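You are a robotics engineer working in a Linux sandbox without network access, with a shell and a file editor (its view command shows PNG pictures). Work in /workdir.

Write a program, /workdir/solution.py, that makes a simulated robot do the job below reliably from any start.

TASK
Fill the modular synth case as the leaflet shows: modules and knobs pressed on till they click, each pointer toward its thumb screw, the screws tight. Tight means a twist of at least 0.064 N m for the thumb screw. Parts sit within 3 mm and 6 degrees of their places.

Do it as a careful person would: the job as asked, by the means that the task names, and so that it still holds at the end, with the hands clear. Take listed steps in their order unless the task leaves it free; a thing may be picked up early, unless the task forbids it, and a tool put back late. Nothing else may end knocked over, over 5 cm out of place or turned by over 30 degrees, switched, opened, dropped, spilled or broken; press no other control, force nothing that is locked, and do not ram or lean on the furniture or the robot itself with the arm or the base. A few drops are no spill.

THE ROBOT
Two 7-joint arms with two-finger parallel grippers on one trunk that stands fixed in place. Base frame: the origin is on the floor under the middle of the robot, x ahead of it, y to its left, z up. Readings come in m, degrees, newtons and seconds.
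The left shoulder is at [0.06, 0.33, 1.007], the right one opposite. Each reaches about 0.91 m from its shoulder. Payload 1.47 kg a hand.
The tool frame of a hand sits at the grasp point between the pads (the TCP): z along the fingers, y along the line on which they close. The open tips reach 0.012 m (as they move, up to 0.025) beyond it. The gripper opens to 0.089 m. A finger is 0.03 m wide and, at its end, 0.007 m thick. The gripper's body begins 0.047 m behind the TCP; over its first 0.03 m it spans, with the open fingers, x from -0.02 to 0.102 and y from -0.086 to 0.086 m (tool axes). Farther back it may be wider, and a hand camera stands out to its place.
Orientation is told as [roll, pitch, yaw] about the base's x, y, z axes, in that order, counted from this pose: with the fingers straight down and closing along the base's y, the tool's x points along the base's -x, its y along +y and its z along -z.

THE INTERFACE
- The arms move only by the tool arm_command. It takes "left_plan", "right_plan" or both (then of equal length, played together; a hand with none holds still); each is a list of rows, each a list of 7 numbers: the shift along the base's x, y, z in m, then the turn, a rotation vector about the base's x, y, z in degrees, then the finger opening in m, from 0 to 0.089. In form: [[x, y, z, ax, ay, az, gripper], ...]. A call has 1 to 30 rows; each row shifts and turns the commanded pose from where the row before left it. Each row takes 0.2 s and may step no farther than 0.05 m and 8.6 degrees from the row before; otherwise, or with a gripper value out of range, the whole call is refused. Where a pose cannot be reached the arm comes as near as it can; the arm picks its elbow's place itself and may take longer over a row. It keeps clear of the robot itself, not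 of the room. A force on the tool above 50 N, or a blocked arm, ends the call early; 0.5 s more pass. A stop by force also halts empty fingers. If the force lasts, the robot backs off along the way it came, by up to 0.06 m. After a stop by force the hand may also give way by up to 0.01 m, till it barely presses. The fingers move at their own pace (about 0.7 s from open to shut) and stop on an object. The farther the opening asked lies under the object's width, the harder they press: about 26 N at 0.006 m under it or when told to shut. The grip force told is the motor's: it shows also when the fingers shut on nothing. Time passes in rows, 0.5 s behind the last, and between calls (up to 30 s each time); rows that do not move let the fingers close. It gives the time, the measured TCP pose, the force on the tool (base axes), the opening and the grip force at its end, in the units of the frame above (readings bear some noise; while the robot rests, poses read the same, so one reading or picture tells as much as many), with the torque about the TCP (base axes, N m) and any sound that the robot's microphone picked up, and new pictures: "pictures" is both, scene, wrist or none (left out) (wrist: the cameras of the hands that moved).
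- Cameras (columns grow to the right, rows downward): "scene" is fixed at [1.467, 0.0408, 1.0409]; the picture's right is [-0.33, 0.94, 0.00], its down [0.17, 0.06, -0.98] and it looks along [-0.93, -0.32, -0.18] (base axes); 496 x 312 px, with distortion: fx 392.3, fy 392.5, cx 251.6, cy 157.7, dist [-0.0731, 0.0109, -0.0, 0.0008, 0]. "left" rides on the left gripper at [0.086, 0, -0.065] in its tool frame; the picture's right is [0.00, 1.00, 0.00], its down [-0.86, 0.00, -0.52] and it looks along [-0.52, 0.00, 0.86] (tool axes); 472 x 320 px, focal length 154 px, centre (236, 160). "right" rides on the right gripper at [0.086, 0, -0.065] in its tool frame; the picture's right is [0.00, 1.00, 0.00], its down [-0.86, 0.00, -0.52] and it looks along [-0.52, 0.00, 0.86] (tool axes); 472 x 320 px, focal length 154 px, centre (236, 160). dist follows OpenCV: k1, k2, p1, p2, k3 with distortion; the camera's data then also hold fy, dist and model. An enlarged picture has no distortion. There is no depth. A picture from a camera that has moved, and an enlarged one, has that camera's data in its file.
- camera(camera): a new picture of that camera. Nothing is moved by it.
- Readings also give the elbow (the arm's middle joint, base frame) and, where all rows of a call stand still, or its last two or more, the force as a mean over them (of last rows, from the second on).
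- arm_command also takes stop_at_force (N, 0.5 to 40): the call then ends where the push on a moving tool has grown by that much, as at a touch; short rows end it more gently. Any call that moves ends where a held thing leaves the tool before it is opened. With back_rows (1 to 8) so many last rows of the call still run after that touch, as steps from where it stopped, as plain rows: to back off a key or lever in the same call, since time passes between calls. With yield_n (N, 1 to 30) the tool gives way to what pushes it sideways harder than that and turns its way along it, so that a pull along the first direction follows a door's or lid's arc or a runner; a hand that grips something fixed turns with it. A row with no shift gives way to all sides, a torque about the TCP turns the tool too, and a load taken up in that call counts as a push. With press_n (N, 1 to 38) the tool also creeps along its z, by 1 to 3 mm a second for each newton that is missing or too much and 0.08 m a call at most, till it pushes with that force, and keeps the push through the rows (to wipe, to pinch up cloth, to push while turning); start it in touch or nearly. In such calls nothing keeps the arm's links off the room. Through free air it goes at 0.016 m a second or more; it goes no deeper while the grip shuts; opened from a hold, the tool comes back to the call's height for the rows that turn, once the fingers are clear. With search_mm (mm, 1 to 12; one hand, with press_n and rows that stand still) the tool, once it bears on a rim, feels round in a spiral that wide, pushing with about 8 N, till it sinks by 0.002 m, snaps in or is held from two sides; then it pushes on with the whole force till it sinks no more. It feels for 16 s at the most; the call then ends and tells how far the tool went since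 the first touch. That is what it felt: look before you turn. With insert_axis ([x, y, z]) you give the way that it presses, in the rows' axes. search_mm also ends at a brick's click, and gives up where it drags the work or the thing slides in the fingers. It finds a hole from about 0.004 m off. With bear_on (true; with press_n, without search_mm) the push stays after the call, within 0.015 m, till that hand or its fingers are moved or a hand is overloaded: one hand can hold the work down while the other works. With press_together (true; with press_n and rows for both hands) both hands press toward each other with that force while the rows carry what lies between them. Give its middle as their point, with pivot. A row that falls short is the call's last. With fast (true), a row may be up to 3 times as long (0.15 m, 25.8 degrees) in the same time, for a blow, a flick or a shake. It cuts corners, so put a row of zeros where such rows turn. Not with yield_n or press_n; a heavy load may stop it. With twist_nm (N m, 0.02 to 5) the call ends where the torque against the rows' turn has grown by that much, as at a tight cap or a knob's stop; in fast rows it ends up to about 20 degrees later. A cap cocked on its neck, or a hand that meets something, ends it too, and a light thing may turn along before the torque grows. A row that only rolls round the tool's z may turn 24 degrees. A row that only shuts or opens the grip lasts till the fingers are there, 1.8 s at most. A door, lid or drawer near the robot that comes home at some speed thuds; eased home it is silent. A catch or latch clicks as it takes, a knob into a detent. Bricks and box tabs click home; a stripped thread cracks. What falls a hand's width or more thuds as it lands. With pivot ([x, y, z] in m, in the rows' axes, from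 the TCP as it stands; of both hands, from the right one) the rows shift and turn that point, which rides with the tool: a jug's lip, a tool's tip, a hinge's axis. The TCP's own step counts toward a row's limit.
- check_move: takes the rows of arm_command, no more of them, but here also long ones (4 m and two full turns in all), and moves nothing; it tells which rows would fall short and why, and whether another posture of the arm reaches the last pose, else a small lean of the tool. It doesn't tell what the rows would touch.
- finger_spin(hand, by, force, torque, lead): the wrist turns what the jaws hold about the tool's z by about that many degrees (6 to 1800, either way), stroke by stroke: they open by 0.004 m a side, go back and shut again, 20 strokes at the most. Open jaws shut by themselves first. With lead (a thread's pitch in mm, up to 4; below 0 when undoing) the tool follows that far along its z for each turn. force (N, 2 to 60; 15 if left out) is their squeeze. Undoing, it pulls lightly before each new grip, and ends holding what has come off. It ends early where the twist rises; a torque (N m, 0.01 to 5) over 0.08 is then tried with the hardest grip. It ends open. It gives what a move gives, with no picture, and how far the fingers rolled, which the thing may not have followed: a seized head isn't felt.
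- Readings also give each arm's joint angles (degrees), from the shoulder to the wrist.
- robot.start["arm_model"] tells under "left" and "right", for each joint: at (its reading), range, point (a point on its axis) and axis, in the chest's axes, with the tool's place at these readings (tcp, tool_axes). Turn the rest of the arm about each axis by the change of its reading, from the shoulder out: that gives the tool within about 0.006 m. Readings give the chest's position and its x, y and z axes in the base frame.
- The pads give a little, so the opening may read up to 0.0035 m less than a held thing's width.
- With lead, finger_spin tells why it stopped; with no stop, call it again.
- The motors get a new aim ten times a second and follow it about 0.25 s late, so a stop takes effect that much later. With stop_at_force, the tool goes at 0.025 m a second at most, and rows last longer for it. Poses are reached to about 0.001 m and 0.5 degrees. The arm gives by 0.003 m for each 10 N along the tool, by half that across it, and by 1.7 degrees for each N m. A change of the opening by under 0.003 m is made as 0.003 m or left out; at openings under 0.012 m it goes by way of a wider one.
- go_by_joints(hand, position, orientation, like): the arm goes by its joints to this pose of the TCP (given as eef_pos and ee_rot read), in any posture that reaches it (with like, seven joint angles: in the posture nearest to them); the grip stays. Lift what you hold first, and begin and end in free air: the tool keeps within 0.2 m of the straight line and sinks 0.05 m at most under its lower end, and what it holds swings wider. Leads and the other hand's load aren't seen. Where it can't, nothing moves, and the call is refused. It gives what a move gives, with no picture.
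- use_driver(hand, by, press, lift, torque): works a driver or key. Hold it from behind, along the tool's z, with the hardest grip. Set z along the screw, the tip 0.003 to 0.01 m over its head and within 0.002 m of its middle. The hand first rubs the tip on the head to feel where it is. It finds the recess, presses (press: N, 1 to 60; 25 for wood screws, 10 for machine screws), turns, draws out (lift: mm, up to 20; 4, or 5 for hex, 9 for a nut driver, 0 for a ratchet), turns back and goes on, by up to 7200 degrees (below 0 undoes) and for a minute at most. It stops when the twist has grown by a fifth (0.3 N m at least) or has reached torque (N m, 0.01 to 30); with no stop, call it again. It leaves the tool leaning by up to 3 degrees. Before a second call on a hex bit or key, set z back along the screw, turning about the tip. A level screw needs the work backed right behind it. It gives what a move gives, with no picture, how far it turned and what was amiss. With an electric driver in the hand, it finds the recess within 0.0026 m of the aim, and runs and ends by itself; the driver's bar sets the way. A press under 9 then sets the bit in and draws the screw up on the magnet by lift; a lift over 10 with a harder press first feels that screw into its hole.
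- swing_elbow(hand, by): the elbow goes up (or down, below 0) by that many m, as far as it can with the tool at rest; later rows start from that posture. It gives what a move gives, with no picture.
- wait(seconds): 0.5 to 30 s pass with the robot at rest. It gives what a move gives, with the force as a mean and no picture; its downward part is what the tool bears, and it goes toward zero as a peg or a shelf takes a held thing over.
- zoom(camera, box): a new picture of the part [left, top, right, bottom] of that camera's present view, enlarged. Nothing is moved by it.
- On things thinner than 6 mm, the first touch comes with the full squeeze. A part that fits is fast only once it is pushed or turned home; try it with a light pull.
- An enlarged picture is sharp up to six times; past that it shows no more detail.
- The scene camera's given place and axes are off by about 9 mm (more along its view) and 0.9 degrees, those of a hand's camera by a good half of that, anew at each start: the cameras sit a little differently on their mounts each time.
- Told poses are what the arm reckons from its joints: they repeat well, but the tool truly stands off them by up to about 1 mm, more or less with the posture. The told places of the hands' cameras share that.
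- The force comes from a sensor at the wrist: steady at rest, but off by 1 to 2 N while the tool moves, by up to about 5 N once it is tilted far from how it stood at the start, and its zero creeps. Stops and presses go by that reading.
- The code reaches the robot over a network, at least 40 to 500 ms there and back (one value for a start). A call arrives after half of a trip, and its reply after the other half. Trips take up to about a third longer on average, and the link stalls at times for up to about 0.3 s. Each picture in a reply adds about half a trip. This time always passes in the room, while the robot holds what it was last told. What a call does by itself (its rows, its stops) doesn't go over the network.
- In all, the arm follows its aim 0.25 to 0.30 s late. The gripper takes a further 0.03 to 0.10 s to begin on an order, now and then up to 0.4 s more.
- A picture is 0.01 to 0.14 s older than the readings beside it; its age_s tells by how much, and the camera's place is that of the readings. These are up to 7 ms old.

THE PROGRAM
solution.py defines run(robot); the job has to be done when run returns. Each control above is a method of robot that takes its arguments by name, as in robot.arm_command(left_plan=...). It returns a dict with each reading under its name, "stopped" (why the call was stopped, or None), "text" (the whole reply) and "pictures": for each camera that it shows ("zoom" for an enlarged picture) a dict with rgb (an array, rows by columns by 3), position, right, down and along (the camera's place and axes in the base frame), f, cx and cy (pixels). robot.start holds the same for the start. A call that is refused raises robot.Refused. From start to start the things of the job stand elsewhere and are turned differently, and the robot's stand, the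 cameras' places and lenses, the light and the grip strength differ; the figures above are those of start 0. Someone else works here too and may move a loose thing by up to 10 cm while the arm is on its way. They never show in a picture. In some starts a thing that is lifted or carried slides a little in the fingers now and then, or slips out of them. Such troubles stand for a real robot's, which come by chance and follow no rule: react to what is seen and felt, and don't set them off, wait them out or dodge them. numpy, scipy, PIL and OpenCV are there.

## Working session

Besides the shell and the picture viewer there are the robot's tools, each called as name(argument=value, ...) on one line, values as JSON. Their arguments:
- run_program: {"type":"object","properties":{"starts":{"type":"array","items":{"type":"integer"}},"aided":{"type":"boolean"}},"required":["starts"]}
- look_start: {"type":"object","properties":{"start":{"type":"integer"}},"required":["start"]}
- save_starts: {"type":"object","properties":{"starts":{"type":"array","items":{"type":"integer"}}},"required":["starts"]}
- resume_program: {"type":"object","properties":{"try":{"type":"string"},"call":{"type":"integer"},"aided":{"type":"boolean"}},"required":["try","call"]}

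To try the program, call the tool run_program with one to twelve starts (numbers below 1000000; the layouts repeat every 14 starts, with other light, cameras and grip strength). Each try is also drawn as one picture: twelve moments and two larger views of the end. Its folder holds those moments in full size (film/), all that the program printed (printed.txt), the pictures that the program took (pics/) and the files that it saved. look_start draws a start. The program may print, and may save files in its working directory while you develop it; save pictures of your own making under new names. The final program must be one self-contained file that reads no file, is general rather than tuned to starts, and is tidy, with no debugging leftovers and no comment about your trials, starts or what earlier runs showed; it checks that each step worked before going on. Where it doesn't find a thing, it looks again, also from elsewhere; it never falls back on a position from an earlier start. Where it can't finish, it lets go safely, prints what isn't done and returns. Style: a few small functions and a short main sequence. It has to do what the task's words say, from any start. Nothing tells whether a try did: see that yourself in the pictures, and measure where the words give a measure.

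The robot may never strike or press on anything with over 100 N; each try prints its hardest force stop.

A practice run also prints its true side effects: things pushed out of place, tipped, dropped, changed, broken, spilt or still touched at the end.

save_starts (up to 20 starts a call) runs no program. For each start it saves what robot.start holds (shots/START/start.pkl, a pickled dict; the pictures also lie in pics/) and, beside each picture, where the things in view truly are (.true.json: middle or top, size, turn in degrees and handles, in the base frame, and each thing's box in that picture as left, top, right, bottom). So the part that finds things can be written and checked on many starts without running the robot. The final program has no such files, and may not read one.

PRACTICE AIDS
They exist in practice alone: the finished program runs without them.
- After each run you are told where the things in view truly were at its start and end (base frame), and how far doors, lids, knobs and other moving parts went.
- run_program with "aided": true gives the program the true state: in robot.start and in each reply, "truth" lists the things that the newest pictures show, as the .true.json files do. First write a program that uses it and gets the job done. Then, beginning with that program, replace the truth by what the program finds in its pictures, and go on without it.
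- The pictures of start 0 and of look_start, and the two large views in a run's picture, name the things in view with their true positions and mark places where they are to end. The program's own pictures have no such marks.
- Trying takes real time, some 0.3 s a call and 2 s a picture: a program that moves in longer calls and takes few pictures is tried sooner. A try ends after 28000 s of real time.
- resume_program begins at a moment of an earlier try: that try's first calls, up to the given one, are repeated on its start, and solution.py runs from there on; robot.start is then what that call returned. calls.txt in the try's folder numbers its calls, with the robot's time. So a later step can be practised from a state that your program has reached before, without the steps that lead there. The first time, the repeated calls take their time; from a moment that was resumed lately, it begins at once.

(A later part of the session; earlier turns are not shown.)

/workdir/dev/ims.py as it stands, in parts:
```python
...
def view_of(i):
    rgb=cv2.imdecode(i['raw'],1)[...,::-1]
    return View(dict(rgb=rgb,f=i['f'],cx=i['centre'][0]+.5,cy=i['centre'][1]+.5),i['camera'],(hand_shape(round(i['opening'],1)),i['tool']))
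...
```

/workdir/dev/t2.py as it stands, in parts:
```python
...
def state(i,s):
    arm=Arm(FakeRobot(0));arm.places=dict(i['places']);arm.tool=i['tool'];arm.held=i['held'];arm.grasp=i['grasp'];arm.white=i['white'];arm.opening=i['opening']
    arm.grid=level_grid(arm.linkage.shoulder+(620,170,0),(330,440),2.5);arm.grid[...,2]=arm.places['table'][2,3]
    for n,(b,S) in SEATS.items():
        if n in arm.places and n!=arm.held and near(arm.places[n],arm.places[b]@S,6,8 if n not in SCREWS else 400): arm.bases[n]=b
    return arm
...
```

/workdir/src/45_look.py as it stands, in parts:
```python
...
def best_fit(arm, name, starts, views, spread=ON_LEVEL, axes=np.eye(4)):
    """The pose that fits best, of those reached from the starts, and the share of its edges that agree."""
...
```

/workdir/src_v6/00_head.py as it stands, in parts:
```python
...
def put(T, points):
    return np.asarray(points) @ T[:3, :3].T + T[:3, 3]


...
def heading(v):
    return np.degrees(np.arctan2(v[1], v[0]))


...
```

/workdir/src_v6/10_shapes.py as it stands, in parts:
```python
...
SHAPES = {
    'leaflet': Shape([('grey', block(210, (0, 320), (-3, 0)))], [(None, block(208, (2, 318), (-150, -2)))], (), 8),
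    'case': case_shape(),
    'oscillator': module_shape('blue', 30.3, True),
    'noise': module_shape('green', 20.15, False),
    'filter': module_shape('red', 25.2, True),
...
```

run_program(starts=[200,201,202,203,204,205,206,207,208,209,212,213])

```text
start 200: the program ran to its end; ended at 1672 s after 725 calls; force stops 0; side effects: none; picture: runs/033_start200/film.png
truly, at the start (base frame, m): modular synth case middle [0.701, -0.111, 0.752], turned -88.0 degrees; oscillator module middle [0.571, -0.017, 0.756], turned -7.0 degrees; noise module middle [0.87, -0.128, 0.75], turned -143.0 degrees; filter module middle [0.455, -0.067, 0.756], turned -179.0 degrees; thumb screw middle [0.416, -0.309, 0.738], turned 3.0 degrees; thumb screw middle [0.444, -0.227, 0.738], turned 63.0 degrees; thumb screw middle [0.594, -0.159, 0.738], turned -13.0 degrees; blue knob middle [0.555, -0.234, 0.738], turned -62.0 degrees; red knob middle [0.601, -0.246, 0.738], turned -94.0 degrees; screw block middle [0.525, -0.172, 0.738], turned 180.0 degrees; modular synth leaflet middle [0.69, -0.384, 0.863], turned 180.0 degrees
truly, at the end (base frame, m): modular synth case middle [0.666, -0.118, 0.752], turned -70.0 degrees; oscillator module middle [0.65, -0.075, 0.764], turned -70.0 degrees; noise module middle [0.667, -0.123, 0.764], turned -70.0 degrees; filter module middle [0.683, -0.166, 0.764], turned -70.0 degrees; thumb screw middle [0.735, -0.147, 0.773], turned 52.0 degrees; thumb screw middle [0.703, -0.056, 0.773], turned 96.0 degrees; thumb screw middle [0.72, -0.104, 0.773], turned 82.0 degrees; blue knob middle [0.667, -0.069, 0.781], turned -70.0 degrees; red knob middle [0.7, -0.16, 0.781], turned -70.0 degrees; screw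 block middle [0.526, -0.173, 0.738], turned 180.0 degrees; modular synth leaflet middle [0.69, -0.384, 0.863], turned 180.0 degrees
{'oscillator': [0.2, 0.2, -0.4], 'noise': [-0.2, -0.3, 0.7], 'filter': [0.1, -0.0, 0.2], 'screw 1': [1.4, -0.0, 0.2], 'screw 2': [0.8, -0.9, 0.1], 'screw 3': [1.1, -0.2, 0.2], 'blue knob': [0.1, -0.3, 0.6], 'red knob': [0.6, 0.0, 0.3]}
troubles: None clock 1672.0 calls 725

start 201: the program ran to its end; ended at 1499 s after 711 calls; force stops 0; side effects: none; picture: runs/033_start201/film.png
truly, at the start (base frame, m): modular synth case middle [0.702, -0.209, 0.752], turned -97.0 degrees; oscillator module middle [0.558, -0.258, 0.756], turned 178.0 degrees; noise module middle [0.906, -0.16, 0.75], turned 165.0 degrees; filter module middle [0.457, -0.199, 0.756], turned -157.0 degrees; thumb screw middle [0.438, -0.4, 0.738], turned 27.0 degrees; thumb screw middle [0.47, -0.304, 0.738], turned -146.0 degrees; thumb screw middle [0.729, -0.389, 0.738], turned 85.0 degrees; blue knob middle [0.49, -0.42, 0.738], turned 94.0 degrees; red knob middle [0.573, -0.455, 0.738], turned 151.0 degrees; screw block middle [0.525, -0.372, 0.738], turned 180.0 degrees; modular synth leaflet middle [0.69, -0.584, 0.863], turned 180.0 degrees
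truly, at the end (base frame, m): modular synth case middle [0.682, -0.211, 0.752], turned -98.0 degrees; oscillator module middle [0.689, -0.166, 0.764], turned -98.0 degrees; noise module middle [0.682, -0.216, 0.764], turned -98.0 degrees; filter module middle [0.675, -0.261, 0.764], turned -98.0 degrees; thumb screw middle [0.737, -0.224, 0.773], turned 107.0 degrees; thumb screw middle [0.731, -0.269, 0.773], turned 88.0 degrees; thumb screw middle [0.744, -0.174, 0.773], turned -58.0 degrees; blue knob middle [0.707, -0.168, 0.781], turned -96.0 degrees; red knob middle [0.693, -0.263, 0.781], turned -96.0 degrees; screw block middle [0.526, -0.373, 0.738], turned -180.0 degrees
{'oscillator': [0.0, 0.9, 0.0], 'noise': [-0.4, -0.1, 0.5], 'filter': [-0.0, 0.9, 0.1], 'screw 1': [0.9, 0.5, -0.1], 'screw 2': [0.3, 0.1, -0.1], 'screw 3': [1.2, -1.1, 0.1], 'blue knob': [0.0, 1.6, 1.7], 'red knob': [0.5, 0.9, 0.9]}
troubles: ['[265] a move was stopped in row 1 : the held thing left the tool', '[581] the blue knob does not sit well in the fingers'] clock 1499.3 calls 711

start 202: the program ran to its end; ended at 1455 s after 618 calls; force stops 0; side effects: none; picture: runs/033_start202/film.png
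truly, at the start (base frame, m): modular synth case middle [0.748, -0.2, 0.752], turned -168.0 degrees; oscillator module middle [0.553, -0.169, 0.756], turned 177.0 degrees; noise module middle [0.929, -0.27, 0.756], turned 180.0 degrees; filter module middle [0.491, 0.006, 0.756], turned 157.0 degrees; thumb screw middle [0.532, -0.349, 0.738], turned -129.0 degrees; thumb screw middle [0.578, -0.329, 0.738], turned 161.0 degrees; thumb screw middle [0.718, -0.078, 0.738], turned -29.0 degrees; blue knob middle [0.703, -0.348, 0.738], turned -123.0 degrees; red knob middle [0.419, -0.259, 0.738], turned 69.0 degrees; modular synth leaflet middle [0.69, -0.484, 0.863], turned 180.0 degrees; screw block middle [0.525, -0.272, 0.738], turned 180.0 degrees
truly, at the end (base frame, m): modular synth case middle [0.697, -0.161, 0.752], turned -168.0 degrees; oscillator module middle [0.742, -0.151, 0.764], turned -168.0 degrees; noise module middle [0.692, -0.162, 0.764], turned -168.0 degrees; filter module middle [0.647, -0.171, 0.764], turned -169.0 degrees; thumb screw middle [0.753, -0.206, 0.773], turned 91.0 degrees; thumb screw middle [0.703, -0.216, 0.773], turned 102.0 degrees; thumb screw middle [0.658, -0.226, 0.773], turned 91.0 degrees; blue knob middle [0.745, -0.169, 0.781], turned -167.0 degrees; red knob middle [0.651, -0.189, 0.781], turned -167.0 degrees; screw block middle [0.525, -0.272, 0.738], turned 179.0 degrees; modular synth leaflet middle [0.69, -0.484, 0.863], turned 180.0 degrees
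{'oscillator': [-0.4, -0.1, 0.4], 'noise': [0.4, 0.0, -0.1], 'filter': [0.4, -0.1, -0.1], 'screw 1': [0.2, -0.1, -0.0], 'screw 2': [0.3, -0.4, -0.0], 'screw 3': [-0.4, 0.3, 0.4], 'blue knob': [0.1, -0.4, 0.5], 'red knob': [1.5, 0.5, 0.4]}
troubles: None clock 1455.1 calls 618

start 203: the program ran to its end; ended at 1714 s after 768 calls; force stops 0; side effects: none; picture: runs/033_start203/film.png
truly, at the start (base frame, m): modular synth case middle [0.77, -0.239, 0.752], turned -92.0 degrees; oscillator module middle [0.568, -0.139, 0.756], turned 3.0 degrees; noise module middle [0.906, -0.2, 0.75], turned -7.0 degrees; filter module middle [0.471, -0.165, 0.756], turned 165.0 degrees; thumb screw middle [0.478, -0.323, 0.738], turned 15.0 degrees; thumb screw middle [0.631, -0.186, 0.738], turned 101.0 degrees; thumb screw middle [0.69, -0.072, 0.738], turned 136.0 degrees; blue knob middle [0.521, -0.347, 0.738], turned 7.0 degrees; red knob middle [0.665, -0.142, 0.738], turned -16.0 degrees; screw block middle [0.525, -0.272, 0.738], turned 180.0 degrees
truly, at the end (base frame, m): modular synth case middle [0.688, -0.228, 0.752], turned -92.0 degrees; oscillator module middle [0.69, -0.182, 0.764], turned -92.0 degrees; noise module middle [0.688, -0.233, 0.764], turned -92.0 degrees; filter module middle [0.687, -0.279, 0.764], turned -92.0 degrees; thumb screw middle [0.744, -0.235, 0.773], turned 95.0 degrees; thumb screw middle [0.746, -0.184, 0.773], turned 138.0 degrees; thumb screw middle [0.743, -0.28, 0.773], turned -130.0 degrees; blue knob middle [0.708, -0.183, 0.781], turned -93.0 degrees; red knob middle [0.705, -0.279, 0.781], turned -93.0 degrees; screw block middle [0.525, -0.272, 0.738], turned -180.0 degrees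; modular synth leaflet middle [0.69, -0.484, 0.863], turned 180.0 degrees
{'oscillator': [-0.4, 0.1, -0.3], 'noise': [-0.2, -0.1, 0.5], 'filter': [-0.1, 0.2, -0.0], 'screw 1': [0.7, 0.0, 0.3], 'screw 2': [1.1, -0.3, 0.1], 'screw 3': [0.5, -0.2, 0.0], 'blue knob': [0.5, 0.5, -0.8], 'red knob': [0.8, -0.3, -0.8]}
troubles: ['[77] a move was stopped in row 1 : the held thing left the tool', '[218] the screw 1 is no longer where it was', '[366] a move was stopped in row 5 : the held thing left the tool'] clock 1714.3 calls 768

start 204: the program ran to its end; ended at 1431 s after 638 calls; force stops 0; side effects: none; picture: runs/033_start204/film.png
truly, at the start (base frame, m): modular synth case middle [0.726, -0.079, 0.752], turned 77.0 degrees; oscillator module middle [0.583, -0.073, 0.756], turned 177.0 degrees; noise module middle [0.87, -0.295, 0.75], turned 112.0 degrees; filter module middle [0.458, -0.156, 0.756], turned 170.0 degrees; thumb screw middle [0.556, 0.037, 0.738], turned 178.0 degrees; thumb screw middle [0.632, -0.282, 0.738], turned -8.0 degrees; thumb screw middle [0.761, -0.348, 0.738], turned -48.0 degrees; blue knob middle [0.726, -0.268, 0.738], turned 171.0 degrees; red knob middle [0.626, -0.339, 0.738], turned 124.0 degrees; screw block middle [0.525, -0.272, 0.738], turned 180.0 degrees
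truly, at the end (base frame, m): modular synth case middle [0.726, -0.079, 0.752], turned 77.0 degrees; oscillator module middle [0.716, -0.124, 0.764], turned 77.0 degrees; noise module middle [0.727, -0.074, 0.765], turned 78.0 degrees; filter module middle [0.737, -0.03, 0.764], turned 77.0 degrees; thumb screw middle [0.682, -0.017, 0.773], turned 85.0 degrees; thumb screw middle [0.661, -0.112, 0.773], turned 107.0 degrees; thumb screw middle [0.672, -0.062, 0.773], turned 95.0 degrees; blue knob middle [0.698, -0.12, 0.781], turned 77.0 degrees; red knob middle [0.72, -0.026, 0.781], turned 76.0 degrees; screw block middle [0.525, -0.272, 0.738], turned -180.0 degrees; modular synth leaflet middle [0.7, -0.484, 0.863], turned 180.0 degrees
{'oscillator': [-0.1, 0.4, 0.2], 'noise': [0.2, 1.1, 0.3], 'filter': [-0.0, 0.4, 0.4], 'screw 1': [0.1, 0.7, 0.1], 'screw 2': [0.8, 0.1, -0.2], 'screw 3': [1.1, -0.1, 0.1], 'blue knob': [0.7, -0.4, -0.0], 'red knob': [0.5, 0.4, -0.6]}
troubles: None clock 1430.9 calls 638

start 205: the program ran to its end; ended at 1756 s after 712 calls; force stops 0; side effects: none; picture: runs/033_start205/film.png
truly, at the start (base frame, m): modular synth case middle [0.738, -0.287, 0.752], turned 180.0 degrees; oscillator module middle [0.566, -0.255, 0.756], turned -180.0 degrees; noise module middle [0.919, -0.25, 0.75], turned 6.0 degrees; filter module middle [0.493, -0.234, 0.756], turned -179.0 degrees; thumb screw middle [0.731, -0.411, 0.738], turned 6.0 degrees; thumb screw middle [0.664, -0.411, 0.738], turned -109.0 degrees; thumb screw middle [0.536, -0.44, 0.738], turned -113.0 degrees; blue knob middle [0.614, -0.442, 0.738], turned 61.0 degrees; red knob middle [0.698, -0.061, 0.738], turned -40.0 degrees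; screw block middle [0.525, -0.372, 0.738], turned 180.0 degrees; modular synth leaflet middle [0.688, -0.578, 0.863], turned 178.0 degrees
truly, at the end (base frame, m): modular synth case middle [0.716, -0.278, 0.752], turned -180.0 degrees; oscillator module middle [0.762, -0.277, 0.764], turned -179.0 degrees; noise module middle [0.711, -0.278, 0.764], turned -180.0 degrees; filter module middle [0.665, -0.278, 0.764], turned -180.0 degrees; thumb screw middle [0.712, -0.334, 0.773], turned 96.0 degrees; thumb screw middle [0.762, -0.333, 0.773], turned 99.0 degrees; thumb screw middle [0.666, -0.334, 0.773], turned 83.0 degrees; blue knob middle [0.762, -0.295, 0.781], turned -180.0 degrees; red knob middle [0.665, -0.296, 0.781], turned -178.0 degrees; screw block middle [0.526, -0.373, 0.738], turned -180.0 degrees
{'oscillator': [-0.1, -0.1, 0.3], 'noise': [0.7, 0.2, 0.0], 'filter': [0.4, 0.3, 0.3], 'screw 1': [0.4, -0.2, -0.1], 'screw 2': [0.7, -0.0, 0.1], 'screw 3': [1.0, -0.7, -0.0], 'blue knob': [0.5, 0.3, -0.5], 'red knob': [0.5, -1.0, 0.6]}
troubles: ['[128] the fingers did not get the noise'] clock 1756.3 calls 712

start 206: the program ran to its end; ended at 1461 s after 666 calls; force stops 0; side effects: none; picture: runs/033_start206/film.png
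truly, at the start (base frame, m): modular synth case middle [0.748, -0.183, 0.752], turned -74.0 degrees; oscillator module middle [0.575, -0.165, 0.756], turned -164.0 degrees; noise module middle [0.911, -0.333, 0.756], turned -170.0 degrees; filter module middle [0.48, -0.261, 0.756], turned 175.0 degrees; thumb screw middle [0.784, -0.343, 0.738], turned -92.0 degrees; thumb screw middle [0.486, -0.443, 0.738], turned 58.0 degrees; thumb screw middle [0.416, -0.295, 0.738], turned 70.0 degrees; blue knob middle [0.436, -0.161, 0.738], turned -79.0 degrees; red knob middle [0.682, -0.382, 0.738], turned 86.0 degrees; screw block middle [0.525, -0.372, 0.738], turned 180.0 degrees; modular synth leaflet middle [0.69, -0.584, 0.863], turned 180.0 degrees
truly, at the end (base frame, m): modular synth case middle [0.685, -0.175, 0.752], turned -74.0 degrees; oscillator module middle [0.672, -0.131, 0.764], turned -74.0 degrees; noise module middle [0.686, -0.18, 0.764], turned -74.0 degrees; filter module middle [0.698, -0.224, 0.764], turned -74.0 degrees; thumb screw middle [0.752, -0.208, 0.773], turned 96.0 degrees; thumb screw middle [0.726, -0.115, 0.773], turned 95.0 degrees; thumb screw middle [0.74, -0.164, 0.773], turned -130.0 degrees; blue knob middle [0.689, -0.126, 0.781], turned -75.0 degrees; red knob middle [0.716, -0.219, 0.781], turned -75.0 degrees; screw block middle [0.525, -0.372, 0.738], turned -180.0 degrees
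{'oscillator': [-0.3, -0.0, -0.1], 'noise': [-0.2, 0.5, 0.4], 'filter': [-0.2, -0.1, -0.1], 'screw 1': [1.0, 0.2, 0.2], 'screw 2': [1.0, -0.7, 0.2], 'screw 3': [1.0, 0.2, 0.1], 'blue knob': [0.7, 0.1, -0.7], 'red knob': [0.0, -0.8, -0.4]}
troubles: ['[254] the screw 2 is no longer where it was'] clock 1461.2 calls 666

start 207: the program ran to its end; ended at 1425 s after 557 calls; force stops 0; side effects: none; picture: runs/033_start207/film.png
truly, at the start (base frame, m): modular synth case middle [0.687, -0.316, 0.752], turned 88.0 degrees; oscillator module middle [0.671, -0.089, 0.756], turned -177.0 degrees; noise module middle [0.882, -0.22, 0.75], turned 51.0 degrees; filter module middle [0.545, -0.163, 0.756], turned -179.0 degrees; thumb screw middle [0.432, -0.412, 0.738], turned 162.0 degrees; thumb screw middle [0.498, -0.425, 0.738], turned 116.0 degrees; thumb screw middle [0.552, -0.31, 0.738], turned -13.0 degrees; blue knob middle [0.545, -0.431, 0.738], turned -17.0 degrees; red knob middle [0.545, -0.272, 0.738], turned 171.0 degrees; screw block middle [0.525, -0.372, 0.738], turned 180.0 degrees; modular synth leaflet middle [0.704, -0.57, 0.863], turned 178.0 degrees
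truly, at the end (base frame, m): modular synth case middle [0.686, -0.316, 0.752], turned 88.0 degrees; oscillator module middle [0.685, -0.362, 0.764], turned 88.0 degrees; noise module middle [0.686, -0.311, 0.765], turned 88.0 degrees; filter module middle [0.688, -0.266, 0.764], turned 89.0 degrees; thumb screw middle [0.629, -0.36, 0.773], turned 119.0 degrees; thumb screw middle [0.63, -0.31, 0.773], turned 82.0 degrees; thumb screw middle [0.632, -0.264, 0.773], turned 89.0 degrees; blue knob middle [0.667, -0.361, 0.781], turned 89.0 degrees; red knob middle [0.67, -0.265, 0.781], turned 90.0 degrees; screw block middle [0.525, -0.372, 0.738], turned 180.0 degrees
{'oscillator': [0.1, -0.3, -0.9], 'noise': [0.0, 0.6, 0.0], 'filter': [0.0, 0.0, 0.6], 'screw 1': [0.4, -1.0, 0.0], 'screw 2': [0.9, 0.2, -0.1], 'screw 3': [0.4, 0.8, -0.0], 'blue knob': [1.0, -1.2, 0.9], 'red knob': [0.5, -0.1, 0.9]}
troubles: None clock 1425.2 calls 557

start 208: the program ran to its end; ended at 1488 s after 687 calls; force stops 0; side effects: none; picture: runs/033_start208/film.png
truly, at the start (base frame, m): modular synth case middle [0.806, -0.001, 0.752], turned -16.0 degrees; oscillator module middle [0.61, 0.059, 0.756], turned -5.0 degrees; noise module middle [0.758, -0.179, 0.75], turned -84.0 degrees; filter module middle [0.492, 0.068, 0.756], turned -27.0 degrees; thumb screw middle [0.619, -0.159, 0.738], turned -10.0 degrees; thumb screw middle [0.567, -0.109, 0.738], turned 11.0 degrees; thumb screw middle [0.633, -0.228, 0.738], turned -41.0 degrees; blue knob middle [0.431, -0.086, 0.738], turned 108.0 degrees; red knob middle [0.623, -0.094, 0.738], turned -123.0 degrees; screw block middle [0.525, -0.172, 0.738], turned 180.0 degrees; modular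 synth leaflet middle [0.69, -0.384, 0.863], turned 180.0 degrees
truly, at the end (base frame, m): modular synth case middle [0.565, 0.036, 0.752], turned -19.0 degrees; oscillator module middle [0.521, 0.051, 0.764], turned -18.0 degrees; noise module middle [0.569, 0.035, 0.764], turned -18.0 degrees; filter module middle [0.613, 0.02, 0.764], turned -18.0 degrees; thumb screw middle [0.539, 0.104, 0.773], turned 120.0 degrees; thumb screw middle [0.587, 0.088, 0.773], turned 91.0 degrees; thumb screw middle [0.631, 0.073, 0.773], turned 159.0 degrees; blue knob middle [0.527, 0.068, 0.781], turned -20.0 degrees; red knob middle [0.618, 0.037, 0.781], turned -20.0 degrees; screw block middle [0.525, -0.172, 0.738], turned 180.0 degrees; modular synth leaflet middle [0.69, -0.384, 0.863], turned 180.0 degrees
{'oscillator': [-0.0, 0.1, -0.4], 'noise': [0.0, -0.1, -0.3], 'filter': [1.7, -0.2, 0.0], 'screw 1': [1.2, 0.7, 0.3], 'screw 2': [0.0, 0.7, 0.1], 'screw 3': [-0.4, 1.5, -0.4], 'blue knob': [1.1, -0.9, -1.2], 'red knob': [0.4, 0.2, -1.0]}
troubles: ['[196] the filter is no longer where it was'] clock 1488.1 calls 687

start 209: the program ran to its end; ended at 1948 s after 902 calls; force stops 0; side effects: none; picture: runs/033_start209/film.png
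truly, at the start (base frame, m): modular synth case middle [0.754, -0.237, 0.752], turned 5.0 degrees; oscillator module middle [0.585, -0.052, 0.756], turned -159.0 degrees; noise module middle [0.928, -0.292, 0.756], turned 168.0 degrees; filter module middle [0.463, -0.048, 0.756], turned 172.0 degrees; thumb screw middle [0.589, -0.324, 0.738], turned -157.0 degrees; thumb screw middle [0.483, -0.346, 0.738], turned -39.0 degrees; thumb screw middle [0.702, -0.03, 0.738], turned 175.0 degrees; blue knob middle [0.734, -0.345, 0.738], turned -174.0 degrees; red knob middle [0.425, -0.405, 0.738], turned 32.0 degrees; screw block middle [0.525, -0.272, 0.738], turned 180.0 degrees; modular synth leaflet middle [0.692, -0.475, 0.863], turned -180.0 degrees
truly, at the end (base frame, m): modular synth case middle [0.707, -0.215, 0.752], turned 21.0 degrees; oscillator module middle [0.665, -0.232, 0.764], turned 20.0 degrees; noise module middle [0.712, -0.213, 0.764], turned 21.0 degrees; filter module middle [0.755, -0.197, 0.764], turned 21.0 degrees; thumb screw middle [0.692, -0.161, 0.773], turned -107.0 degrees; thumb screw middle [0.735, -0.145, 0.773], turned 140.0 degrees; thumb screw middle [0.645, -0.179, 0.773], turned 117.0 degrees; blue knob middle [0.659, -0.215, 0.781], turned 21.0 degrees; red knob middle [0.748, -0.18, 0.781], turned 20.0 degrees; screw block middle [0.524, -0.272, 0.738], turned -180.0 degrees; modular synth leaflet middle [0.692, -0.475, 0.863], turned -180.0 degrees
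{'oscillator': [0.3, -0.2, -0.2], 'noise': [0.6, 0.1, 0.1], 'filter': [-0.4, -0.2, 0.5], 'screw 1': [1.1, 1.4, 0.1], 'screw 2': [1.5, 0.8, 0.1], 'screw 3': [0.8, 1.0, -0.1], 'blue knob': [0.6, -0.8, 0.5], 'red knob': [1.4, 0.8, -0.9]}
troubles: ['[334] the screw 2 is no longer where it was', '[420] a move was stopped in row 5 : the held thing left the tool'] clock 1947.4 calls 902

start 212: the program ran to its end; ended at 1360 s after 569 calls; force stops 0; side effects: none; picture: runs/033_start212/film.png
truly, at the start (base frame, m): modular synth case middle [0.776, -0.121, 0.752], turned -180.0 degrees; oscillator module middle [0.617, 0.033, 0.756], turned -167.0 degrees; noise module middle [0.74, -0.263, 0.75], turned 90.0 degrees; filter module middle [0.502, 0.093, 0.756], turned -146.0 degrees; thumb screw middle [0.502, -0.28, 0.738], turned 21.0 degrees; thumb screw middle [0.606, -0.133, 0.738], turned -29.0 degrees; thumb screw middle [0.44, -0.231, 0.738], turned 97.0 degrees; blue knob middle [0.608, -0.268, 0.738], turned 128.0 degrees; red knob middle [0.57, -0.082, 0.738], turned 95.0 degrees; screw block middle [0.525, -0.222, 0.738], turned 180.0 degrees; modular synth leaflet middle [0.708, -0.43, 0.863], turned 179.0 degrees
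truly, at the end (base frame, m): modular synth case middle [0.714, -0.144, 0.752], turned 172.0 degrees; oscillator module middle [0.759, -0.151, 0.764], turned 172.0 degrees; noise module middle [0.709, -0.143, 0.764], turned 172.0 degrees; filter module middle [0.664, -0.137, 0.764], turned 172.0 degrees; thumb screw middle [0.752, -0.206, 0.773], turned 128.0 degrees; thumb screw middle [0.701, -0.199, 0.773], turned 81.0 degrees; thumb screw middle [0.656, -0.193, 0.773], turned 84.0 degrees; blue knob middle [0.757, -0.168, 0.781], turned 172.0 degrees; red knob middle [0.661, -0.155, 0.781], turned 172.0 degrees; screw block middle [0.525, -0.222, 0.738], turned -180.0 degrees; modular synth leaflet middle [0.708, -0.43, 0.863], turned 179.0 degrees
{'oscillator': [0.0, 0.4, -0.2], 'noise': [0.4, -0.0, 0.5], 'filter': [0.2, 0.1, 0.1], 'screw 1': [1.0, -0.8, 0.0], 'screw 2': [1.3, -0.4, -0.0], 'screw 3': [0.3, -0.5, 0.2], 'blue knob': [0.2, 0.8, -0.1], 'red knob': [-0.1, 0.4, 0.1]}
troubles: None clock 1360.1 calls 569

start 213: the program ran to its end; ended at 1833 s after 728 calls; force stops 0; side effects: none; picture: runs/033_start213/film.png
truly, at the start (base frame, m): modular synth case middle [0.741, -0.107, 0.752], turned 2.0 degrees; oscillator module middle [0.569, -0.068, 0.756], turned -177.0 degrees; noise module middle [0.71, -0.235, 0.75], turned 87.0 degrees; filter module middle [0.489, -0.065, 0.756], turned -176.0 degrees; thumb screw middle [0.832, -0.312, 0.738], turned -153.0 degrees; thumb screw middle [0.56, -0.341, 0.738], turned -165.0 degrees; thumb screw middle [0.471, -0.328, 0.738], turned -176.0 degrees; blue knob middle [0.441, -0.37, 0.738], turned 97.0 degrees; red knob middle [0.722, -0.298, 0.738], turned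 63.0 degrees; modular synth leaflet middle [0.69, -0.484, 0.863], turned 180.0 degrees; screw block middle [0.525, -0.272, 0.738], turned 180.0 degrees
truly, at the end (base frame, m): modular synth case middle [0.662, -0.124, 0.752], turned 2.0 degrees; oscillator module middle [0.616, -0.125, 0.764], turned 2.0 degrees; noise module middle [0.667, -0.124, 0.764], turned 2.0 degrees; filter module middle [0.713, -0.123, 0.764], turned 2.0 degrees; thumb screw middle [0.711, -0.067, 0.773], turned 68.0 degrees; thumb screw middle [0.666, -0.068, 0.773], turned 103.0 degrees; thumb screw middle [0.615, -0.069, 0.773], turned 59.0 degrees; blue knob middle [0.616, -0.107, 0.781], turned 1.0 degrees; red knob middle [0.712, -0.105, 0.781], turned 0.0 degrees; screw block middle [0.526, -0.273, 0.738], turned -180.0 degrees; modular synth leaflet middle [0.69, -0.484, 0.863], turned 180.0 degrees
{'oscillator': [0.1, 0.1, 0.5], 'noise': [-0.2, -0.2, 0.4], 'filter': [-0.2, -0.1, -0.1], 'screw 1': [0.9, 0.8, -0.1], 'screw 2': [1.2, 1.2, -0.2], 'screw 3': [0.1, 0.8, 0.1], 'blue knob': [0.6, -0.1, -0.1], 'red knob': [0.7, -0.2, -0.7]}
troubles: ['[485] the case is no longer where it was'] clock 1833.2 calls 728
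```

```bash
cd /workdir && grep -l leant runs/033*/trace.txt; grep -c SWING runs/033*/trace.txt; grep -h SWING runs/033*/trace.txt | awk '{print $(NF-4), $(NF-2), $NF}' | sort -k2 -n | head -8; cat dev/tr.sh; dev/tr.sh 033 201 560 600 200; echo; dev/tr.sh 033 205 110 140 200
```

```text
runs/033_start200/trace.txt:25
runs/033_start201/trace.txt:12
runs/033_start202/trace.txt:4
runs/033_start203/trace.txt:12
runs/033_start204/trace.txt:7
runs/033_start205/trace.txt:11
runs/033_start206/trace.txt:10
runs/033_start207/trace.txt:7
runs/033_start208/trace.txt:22
runs/033_start209/trace.txt:17
runs/033_start212/trace.txt:7
runs/033_start213/trace.txt:10
6.0 7.0 7.0
6.0 10.0 96.0
5.0 11.0 105.0
6.0 11.0 157.0
6.0 11.0 167.0
6.0 11.0 196.0
7.0 11.0 198.0
8.0 11.0 99.0
#!/bin/bash
# tr.sh run start from to [width]
grep -v "^ " runs/$(printf %03d $1)_start$2/trace.txt | awk -v a=$3 -v b=$4 '{n=substr($1,2)+0; if (n>=a && n<=b) print}' | sed 's/  */ /g; s/| heard: None //; s/| stop: |//; s/ {}$//; s/arm_command//' | cut -c1-${5:-230}
grep: runs/027_start201/trace.txt: No such file or directory
grep: runs/027_start205/trace.txt: No such file or directory
```

```bash
cd /workdir && dev/tr.sh 033 213 470 505 180; echo; dev/tr.sh 033 203 208 245 150; echo; dev/tr.sh 033 206 244 280 150; echo; dev/tr.sh 033 209 326 360 150 | head -30
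```

```text
grep: runs/027_start213/trace.txt: No such file or directory
grep: runs/027_start203/trace.txt: No such file or directory
grep: runs/027_start206/trace.txt: No such file or directory
grep: runs/027_start209/trace.txt: No such file or directory
```

```bash
cd /workdir && dev/tr.sh 33 201 566 590 200; echo; dev/tr.sh 33 205 115 134 200; echo; dev/tr.sh 33 213 472 495 180
```

```text
[568 t1293] fit 174 blue knob 0.90 [ 489. -418.9 737.5] d [-0.4 0.6 0.1 -0. 0. -0.8]
[580 t1311] SWING [ -0. 49. 22. 71. -19. 64. -58.] [ 14. 47. 0. 71. 0. 62. -68.] dev 7.0 room 13.0 leaf 213.0
[580 t1312] * go_by_joints {} | stop: F [0.4, -0.3, -0.5] T [0.05, 0.07, 0.0] p [0.7056, -0.1694, 0.8311] w 0.0168 q [13.5, 46.8, 0.8, 71.0, -0.7, 62.0, -67.6]
[581 t1312] fit 175 blue knob held 0.23 [ 705.6 -169.4 812.3] d [-0.1 0. 0.4 0. 0.1 0.4]
[581 t1312] !! TROUBLE the blue knob does not sit well in the fingers
[581 t1312] recover q [ 14. 47. 1. 71. -1. 62. -68.]
[590 t1325] SWING [ 18. 25. -23. 118. 15. 39. 26.] [ -5. 23. 0. 118. -0. 39. 37.] dev 4.0 room 15.0 leaf 91.0
[590 t1326] * go_by_joints {} | stop: F [0.3, -0.4, -0.1] T [0.05, 0.06, -0.02] p [0.5711, -0.3712, 0.7915] w 0.0168 q [-4.2, 22.8, -0.4, 118.5, 0.3, 38.7, 36.0]

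[120 t248] fit 106 noise 0.76 [ 888.5 -199.7 747.9] d [-11. 18.1 0.7 178.3 18.6 -15.7]
[120 t248] plan noise w12 c0.23 t35@6 > t50@-90 table [ 613.8 -126.4 791.7] False 4.1s
[126 t262] fit 107 noise 0.80 [ 888.6 -199.7 747.8] d [ 0.2 0.1 -0.1 0. 0. -0. ]
[128 t267] !! TROUBLE the fingers did not get the noise
[128 t267] recover q [12. 65. -2. 65. -4. 15. 9.]
[129 t268] let_go q [12. 65. -2. 65. -4. 15. 9.]
[130 t270] *  {'yield_n': 2} | stop: F [0.3, 2.8, 1.4] T [-0.35, 0.14, -0.23] p [0.8498, -0.1838, 0.7608] w 0.0 q [11.7, 65.3, -1.9, 65.0, -4.4, 14.7, 8.9]
[132 t272] locate case q [12. 62. -2. 66. -4. 16. 9.]

[476 t968] fit 153 screw 1 0.93 [ 560.1 -273.5 747.6] d [-0.4 -0.3 0.1 0. -0. -0.1]
[483 t981] fit 154 screw 1 held 0.96 [615.6 -68. 814.4] d [ 0.9 0.6 -0.1 0.2 -0.3 1.1]
[485 t984] fit 155 oscillator 0.52 [ 616. -125.8 762.4] d [-0.6 -1.1 0. 0. -0. -0.7]
[485 t984] fit 156 case 0.54 [ 662.6 -124.4 751.1] d [ 0.3 -0.8 0.1 0. 0. 0.2]
[485 t984] !! TROUBLE the case is no longer where it was
[485 t984] recover q [ 14. 37. 14. 91. -10. 53. 1.]
[491 t997] *  {'stop_at_force': 3} | stop: stopped in row 8 : touch F [0.5, -0.6, -0.1] T [0.1, 0.03, -0.03] p [0.5593, -0.2736, 0.7732] w 0.016 q [1.2, 23.7, 5.3, 121.0, -3.8, 35.
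[491 t997] let_go q [ 1. 24. 5. 121. -4. 36. 10.]
[492 t998] *  {'yield_n': 2} | stop: F [0.2, -0.7, -0.2] T [0.09, 0.04, -0.03] p [0.5593, -0.2736, 0.7732] w 0.016 q [1.2, 23.7, 5.3, 121.0, -3.8, 35.5, 9.8]
[494 t1001] locate case q [ 1. 20. 6. 121. -3. 39. 9.]
```

```bash
cd /workdir && dev/tr.sh 33 203 208 260 130 | grep -v SWING| tail -22; echo; dev/tr.sh 33 206 244 270 130| grep -v SWING | head -14; echo; dev/tr.sh 33 209 326 380 130 | grep -v SWING| head -22
```

```text
[208 t358] fit 121 block 1.00 [ 525.8 -272.5 737.7] d [-1.7 -0.2 -0.2 0. -0. -0.2]
[208 t358] locate screw 1 q [ 4. -10. 3. 155. 2. 21. -1.]
[211 t362] fit 122 screw 1 0.90 [ 632.1 -186. 738.1] d [-0.2 -0.1 0.1 -0. -0. -0.1]
[211 t362] plan screw 1 w16 c0.35 t10@-78 > t75@-90 block [ 561.8 -255.1 770.5] True 8.0s
[218 t377] fit 123 screw 1 0.16 [ 632.5 -186.1 738.2] d [ 0.4 -0.2 0. -0. -0. -0. ]
[218 t377] !! TROUBLE the screw 1 is no longer where it was
[218 t377] recover q [ 7. 37. 15. 96. -24. 52. -67.]
[219 t378] let_go q [ 7. 37. 15. 96. -24. 52. -67.]
[220 t380] *  {'yield_n': 2} | stop: F [-0.5, -0.1, -0.1] T [0.03, -0.1, 0.02] p [0.6285, -0.1666, 0.7928] w 0.0253 q [7.0, 37.2, 
[222 t382] stand screw 1 q [ 7. 35. 15. 95. -23. 55. -68.]
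[222 t382] locate block q [ 7. 35. 15. 95. -23. 55. -68.]
[231 t395] fit 124 block 1.00 [ 525.4 -272.5 737.6] d [-0.4 0. -0.1 0. 0. 0.1]
[231 t395] locate screw 1 q [ 18. -3. -1. 144. -24. 32. 75.]
[236 t403] fit 125 screw 1 0.10 [ 632.1 -186. 738.1] d [-0. 0. -0. 0. 0. -0.1]
[241 t410] fit 126 screw 1 0.10 [ 632.3 -186.2 738.1] d [ 0.2 -0.2 -0. -0. 0. 0.1]
[241 t410] survey q [ -2. 15. 13. 125. -5. 25. -60.]
[258 t432] * go_by_joints {} | stop: F [1.8, -0.2, -1.3] T [0.12, 0.12, 0.14] p [0.5726, 0.0856, 1.0615] w 0.0344 q [37.9, 11.8, 1

[246 t389] fit 125 screw 2 0.87 [ 416.6 -294.3 737.6] d [-0.3 0.1 -0. -0. 0. 0.1]
[246 t389] plan screw 2 w16 c0.35 t10@-110 > t75@-90 block [ 525.4 -354.6 770.1] True 5.2s
[254 t404] fit 126 screw 2 0.37 [ 416.5 -294.3 737.6] d [-0.1 0. -0. -0. 0. 0.1]
[254 t404] !! TROUBLE the screw 2 is no longer where it was
[254 t404] recover q [ 17. 4. -5. 145. -14. 38. -47.]
[255 t405] let_go q [ 17. 4. -5. 145. -14. 38. -47.]
[256 t406] *  {'yield_n': 2} | stop: F [-0.2, -0.6, 0.2] T [0.08, -0.05, 0.01] p [0.4235, -0.2757, 0.7922] w 0.0248 q [16.9, 3.6, 
[258 t409] stand screw 2 q [ 17. -0. -5. 144. -13. 42. -48.]
[258 t409] locate block q [ 17. -0. -5. 144. -13. 42. -48.]
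[266 t420] fit 127 block 1.00 [ 526. -372.1 737.4] d [0.5 0. 0.1 0. 0. 0.1]
[266 t420] locate screw 2 q [ 8. -3. -3. 144. -24. 33. 75.]
[269 t423] fit 128 screw 2 0.56 [ 442.6 -281.6 737.4] d [ 26.1 12.7 -0.1 0. 0. 109.8]

[328 t578] fit 167 screw 2 0.86 [ 588.8 -324.6 736.9] d [-0.1 -0.2 -0. -0. 0. 0. ]
[328 t578] plan screw 2 w16 c0.35 t10@-158 > t75@-90 block [ 524.9 -254.1 769.5] True 8.3s
[334 t590] fit 168 screw 2 0.33 [ 588.3 -325.1 737. ] d [-0.5 -0.4 0. 0. -0. -0.6]
[334 t590] !! TROUBLE the screw 2 is no longer where it was
[334 t590] recover q [ 9. 34. -7. 98. 1. 58. -21.]
[335 t591] let_go q [ 9. 34. -7. 98. 1. 58. -21.]
[336 t592] *  {'yield_n': 2} | stop: F [0.1, 0.1, -0.1] T [-0.02, 0.02, 0.02] p [0.6077, -0.317, 0.792] w 0.0248 q [8.8, 34.4, -7.
[338 t595] stand screw 2 q [ 9. 32. -8. 97. 1. 60. -21.]
[338 t595] locate block q [ 9. 32. -8. 97. 1. 60. -21.]
[345 t605] fit 169 block 1.00 [ 525.1 -271.6 736.8] d [ 0.2 -0. 0.1 0. -0. 0.1]
[345 t605] locate screw 2 q [ 31. -3. -13. 144. -25. 33. 76.]
[350 t613] * go_by_joints {} | stop: F [0.3, 0.5, 0.0] T [-0.05, 0.03, -0.01] p [0.5204, -0.3248, 0.8416] w 0.0335 q [5.0, 2.4, -4
[351 t613] fit 170 screw 2 0.24 [ 589. -325.1 736.9] d [ 0.2 -0.5 0. -0. 0. 0.6]
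[356 t621] fit 171 screw 2 0.27 [ 589. -324.7 736.9] d [ 0.2 -0.1 0. 0. 0. 1.6]
[356 t621] survey q [ -2. 5. -2. 139. 4. 21. -68.]
[373 t643] * go_by_joints {} | stop: F [0.7, 0.4, 0.5] T [-0.06, 0.05, 0.0] p [0.5729, 0.0855, 1.0626] w 0.0335 q [37.6, 11.6, 1.5
```

```bash
cd /workdir && cat dev/show.py | head -30; python dev/show.py r33_201 174:177 r33_213 154:157 r33_205 105:108
```

```text
import sys,pickle,cv2,glob,numpy as np
sys.path.insert(0,'/workdir/dev')
from viz import tile
ims=[]
args=sys.argv[1:]
run=None
for a in args:
    if a.startswith('r'):
        run=pickle.load(open(glob.glob(f'/workdir/runs/{int(a[1:]):03d}_*/ims.pkl')[0],'rb')) if '_' not in a else pickle.load(open(f'/workdir/runs/{int(a[1:].split("_")[0]):03d}_start{a.split("_")[1]}/ims.pkl','rb'))
    else:
        lo,hi=(map(int,a.split(':')) if ':' in a else (int(a),int(a)))
        ims+=[cv2.imdecode(i['jpg'],1) for i in run if lo<=i['n']<=hi]
cv2.imwrite('/workdir/pics/a.png',tile(ims[:20],min(4,len(ims))))
```

View /workdir/pics/a.png

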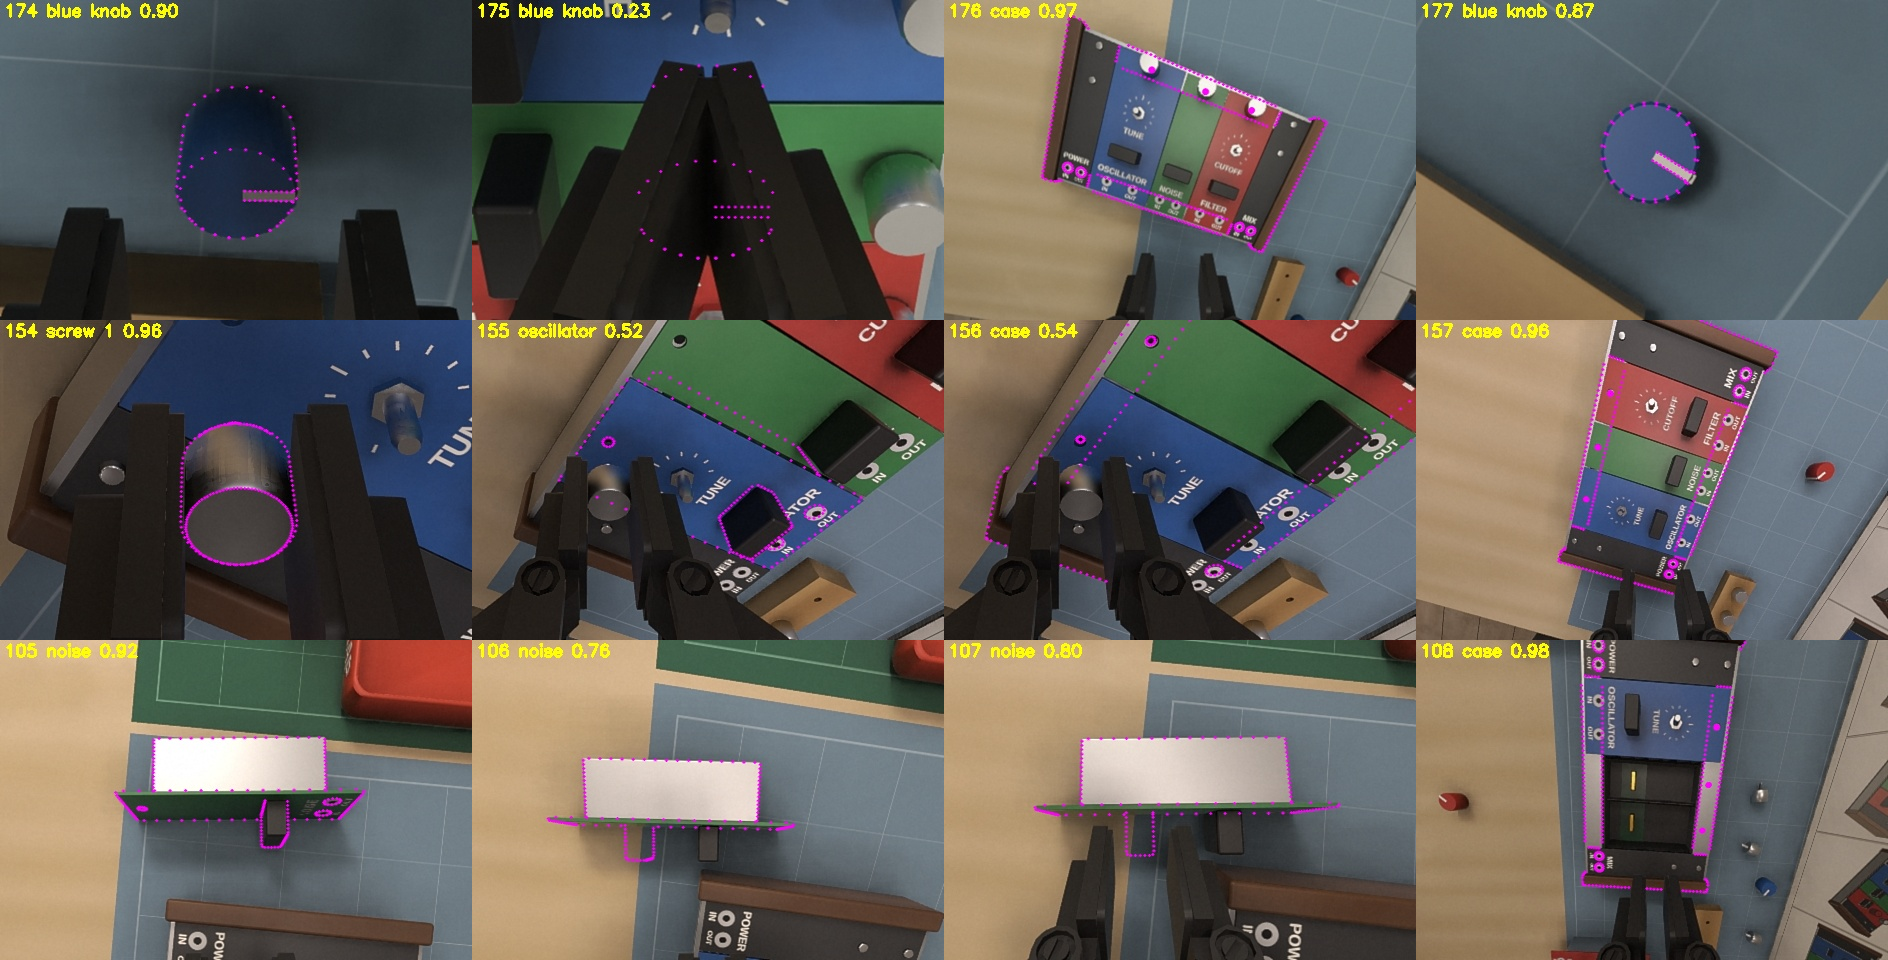

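```bash
cd /workdir && sed -n 570,592p runs/033_start201/calls.txt | cut -c1-200; cat dev/t2.py; cd dev; OMP_NUM_THREADS=1 python - <<'E'
from t2 import *
I=ims(33,205);a=I[106];arm=state(a,205);v=view_of(a)
for T in a['starts']:
    R,s=best_fit(arm,'noise',[T],[v])
    print(put(T,SHAPES['noise'].middle).round(),T[2,:3].round(2),round(heading(T[:3,1])),'->',put(R,SHAPES['noise'].middle).round(),round(heading(R[:3,1])),round(s,2))
E
```

```text
570 1297.0 s arm_command
571 1298.4 s arm_command
572 1299.3 s arm_command
573 1301.1 s arm_command
574 1303.0 s arm_command
575 1304.7 s arm_command
576 1306.3 s arm_command
577 1308.0 s arm_command
578 1309.6 s arm_command
579 1311.3 s arm_command
580 1312.5 s go_by_joints
581 1312.7 s zoom
582 1313.9 s arm_command
583 1315.3 s arm_command
584 1316.3 s arm_command
585 1318.2 s arm_command
586 1319.8 s arm_command
587 1321.5 s arm_command
588 1323.1 s arm_command
589 1324.8 s arm_command
590 1326.1 s go_by_joints
591 1327.8 s arm_command
592 1329.4 s arm_command
from surv import *
# assembly fit versus single fits, in the views of the case
def state(i,s):
    arm=Arm(FakeRobot(0));arm.places=dict(i['places']);arm.tool=i['tool'];arm.held=i['held'];arm.grasp=i['grasp'];arm.white=i['white'];arm.opening=i['opening']
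    arm.grid=level_grid(arm.linkage.shoulder+(620,170,0),(330,440),2.5);arm.grid[...,2]=arm.places['table'][2,3]
    for n,(b,S) in SEATS.items():
        if n in arm.places and n!=arm.held and near(arm.places[n],arm.places[b]@S,6,8 if n not in SCREWS else 400): arm.bases[n]=b
    return arm
if __name__=='__main__':
  for run,s in [(19,4),(19,9),(19,10),(19,12),(19,13),(17,2),(17,7)]:
    I=ims(run,s)
    for i in I.values():
        arm=state(i,s)
        if i['name']=='case' and not i['held'] and len([b for b in BAYS if b in arm.bases])==3:
            v=view_of(i);T,share=best_fit(arm,'case',[i['T']],[v]);arm.note('case',T)
            out=[]
            for m in BAYS:
                arm.places[m]=T@SEATS[m][1]
                M,sh=best_fit(arm,m,[T@SEATS[m][1]],[v],(1,1,.01,.01,.01,1))
                out.append((gap(SEATS[m][1],inv(T)@M)[[0,1,5]].round(1).tolist(),round(sh,2)))
            print(run,s,i['n'],round(share,2),gap(i['T'],T).round(1),out)
[ 889. -198.  748.] [1.   0.   0.09] 94 -> [ 890. -200.  748.] 95 0.67
[ 889. -192.  748.] [1.   0.   0.09] 94 -> [ 889. -192.  748.] 95 0.4
[ 891. -204.  748.] [1.   0.   0.09] 94 -> [ 890. -201.  748.] 95 0.5
[ 893. -242.  748.] [-1.    0.    0.09] -86 -> [ 893. -241.  748.] -86 0.37
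[ 889. -200.  748.] [-1.    0.    0.09] -86 -> [ 888. -200.  748.] -84 0.72
[ 891. -210.  748.] [1.   0.   0.09] 99 -> [ 890. -211.  748.] 98 0.44
[ 891. -206.  748.] [-1.    0.    0.09] -81 -> [ 890. -206.  748.] -82 0.44
[ 895. -236.  748.] [-1.    0.    0.09] -81 -> [ 893. -238.  748.] -84 0.52
[ 881. -238.  754.] [0. 0. 1.] -68 -> [ 881. -238.  754.] -68 0.34
[ 875. -202.  754.] [0. 0. 1.] 94 -> [ 875. -203.  754.] 93 0.41
[ 903. -240.  754.] [0. 0. 1.] -2 -> [ 904. -240.  754.] 0 0.45
[ 899. -218.  747.] [1.   0.   0.09] 96 -> [ 900. -219.  747.] 96 0.25
```

```bash
cd /workdir && ls runs/033_start201/pics | tail -25; ls runs/033_start201; dev/tr.sh 33 201 590 640 170 | head -30
```

```text
681_zoom.png
683_zoom.json
683_zoom.png
684_zoom.json
684_zoom.png
710_zoom.json
710_zoom.png
712_zoom.json
712_zoom.png
714_zoom.json
714_zoom.png
718_zoom.json
718_zoom.png
724_zoom.json
724_zoom.png
735_zoom.json
735_zoom.png
739_zoom.json
739_zoom.png
740_zoom.json
740_zoom.png
761_zoom.json
761_zoom.png
763_zoom.json
763_zoom.png
calls.txt
film
film.png
ims.pkl
pics
printed.txt
solution.py
surveys.pkl
trace.txt
[590 t1325] SWING [ 18. 25. -23. 118. 15. 39. 26.] [ -5. 23. 0. 118. -0. 39. 37.] dev 4.0 room 15.0 leaf 91.0
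[590 t1326] * go_by_joints {} | stop: F [0.3, -0.4, -0.1] T [0.05, 0.06, -0.02] p [0.5711, -0.3712, 0.7915] w 0.0168 q [-4.2, 22.8, -0.4, 118.5, 0.3, 38.7, 36.0]
[593 t1332] let_go q [ -2. 18. -9. 136. 6. 27. 71.]
[594 t1333] *  {'yield_n': 2} | stop: F [0.3, -0.2, 0.1] T [0.06, 0.07, 0.0] p [0.4883, -0.4185, 0.7529] w 0.0168 q [-1.8, 17.6, -9.3, 135.9, 6.3, 26.7, 71.0]
[596 t1336] locate case q [ -1. 14. -10. 136. 5. 30. 72.]
[602 t1346] fit 176 case 0.97 [ 682.1 -210.8 750.4] d [-0.1 -0.1 -0.3 -0. 0. -0. ]
[602 t1346] push_on blue knob q [ 4. 12. 7. 121. -2. 33. 2.]
[602 t1346] locate blue knob q [ 4. 12. 7. 121. -2. 33. 2.]
[607 t1353] fit 177 blue knob 0.87 [ 489.3 -419.6 737.4] d [ 1.1 -1.1 3.8 -0. 0.1 0.2]
[607 t1353] plan blue knob w20 c0.75 t0@54 > t0@-16 oscillator [ 705.6 -168.4 798.7] True 1.0s
[612 t1362] fit 178 blue knob 0.91 [ 489.5 -418.9 737.4] d [ 0.2 0.8 0.1 0. -0. -0.6]
[623 t1379] SWING [ -3. 44. 20. 78. -16. 61. -54.] [ 12. 42. -1. 79. 0. 59. -64.] dev 6.0 room 11.0 leaf 196.0
[623 t1380] * go_by_joints {} | stop: F [0.1, -0.3, -0.2] T [0.06, 0.03, 0.0] p [0.6933, -0.2094, 0.831] w 0.02 q [10.9, 42.3, 0.0, 78.8, -0.4, 59.1, -62.8]
[625 t1382] fit 179 blue knob held 0.92 [ 705.7 -167.9 812.3] d [-0.1 0. 0.2 -0.5 0. -0.6]
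[627 t1384] fit 180 oscillator 0.87 [ 688.7 -167.2 762.5] d [ 0.9 -1.3 0.2 0. 0. -0. ]
[628 t1384] fit 181 blue knob held 0.92 [ 705.8 -169.1 803.8] d [ 0. 0. 0. -0. 0. -0.2]
[631 t1389] *  {'stop_at_force': 3} | stop: stopped in row 7 : touch F [0.1, 0.8, 0.2] T [0.03, 0.05, 0.01] p [0.7067, -0.1693, 0.8003] w 0.02 q [10.2, 49.1, 5.4, 72.6, -
[631 t1389] let_go q [ 10. 49. 5. 73. -4. 58. -82.]
[632 t1390] *  {'yield_n': 2} | stop: F [0.0, 0.4, 0.3] T [0.03, 0.05, 0.01] p [0.7067, -0.1693, 0.8003] w 0.02 q [10.2, 49.1, 5.4, 72.5, -4.2, 58.0, -81.6]
```

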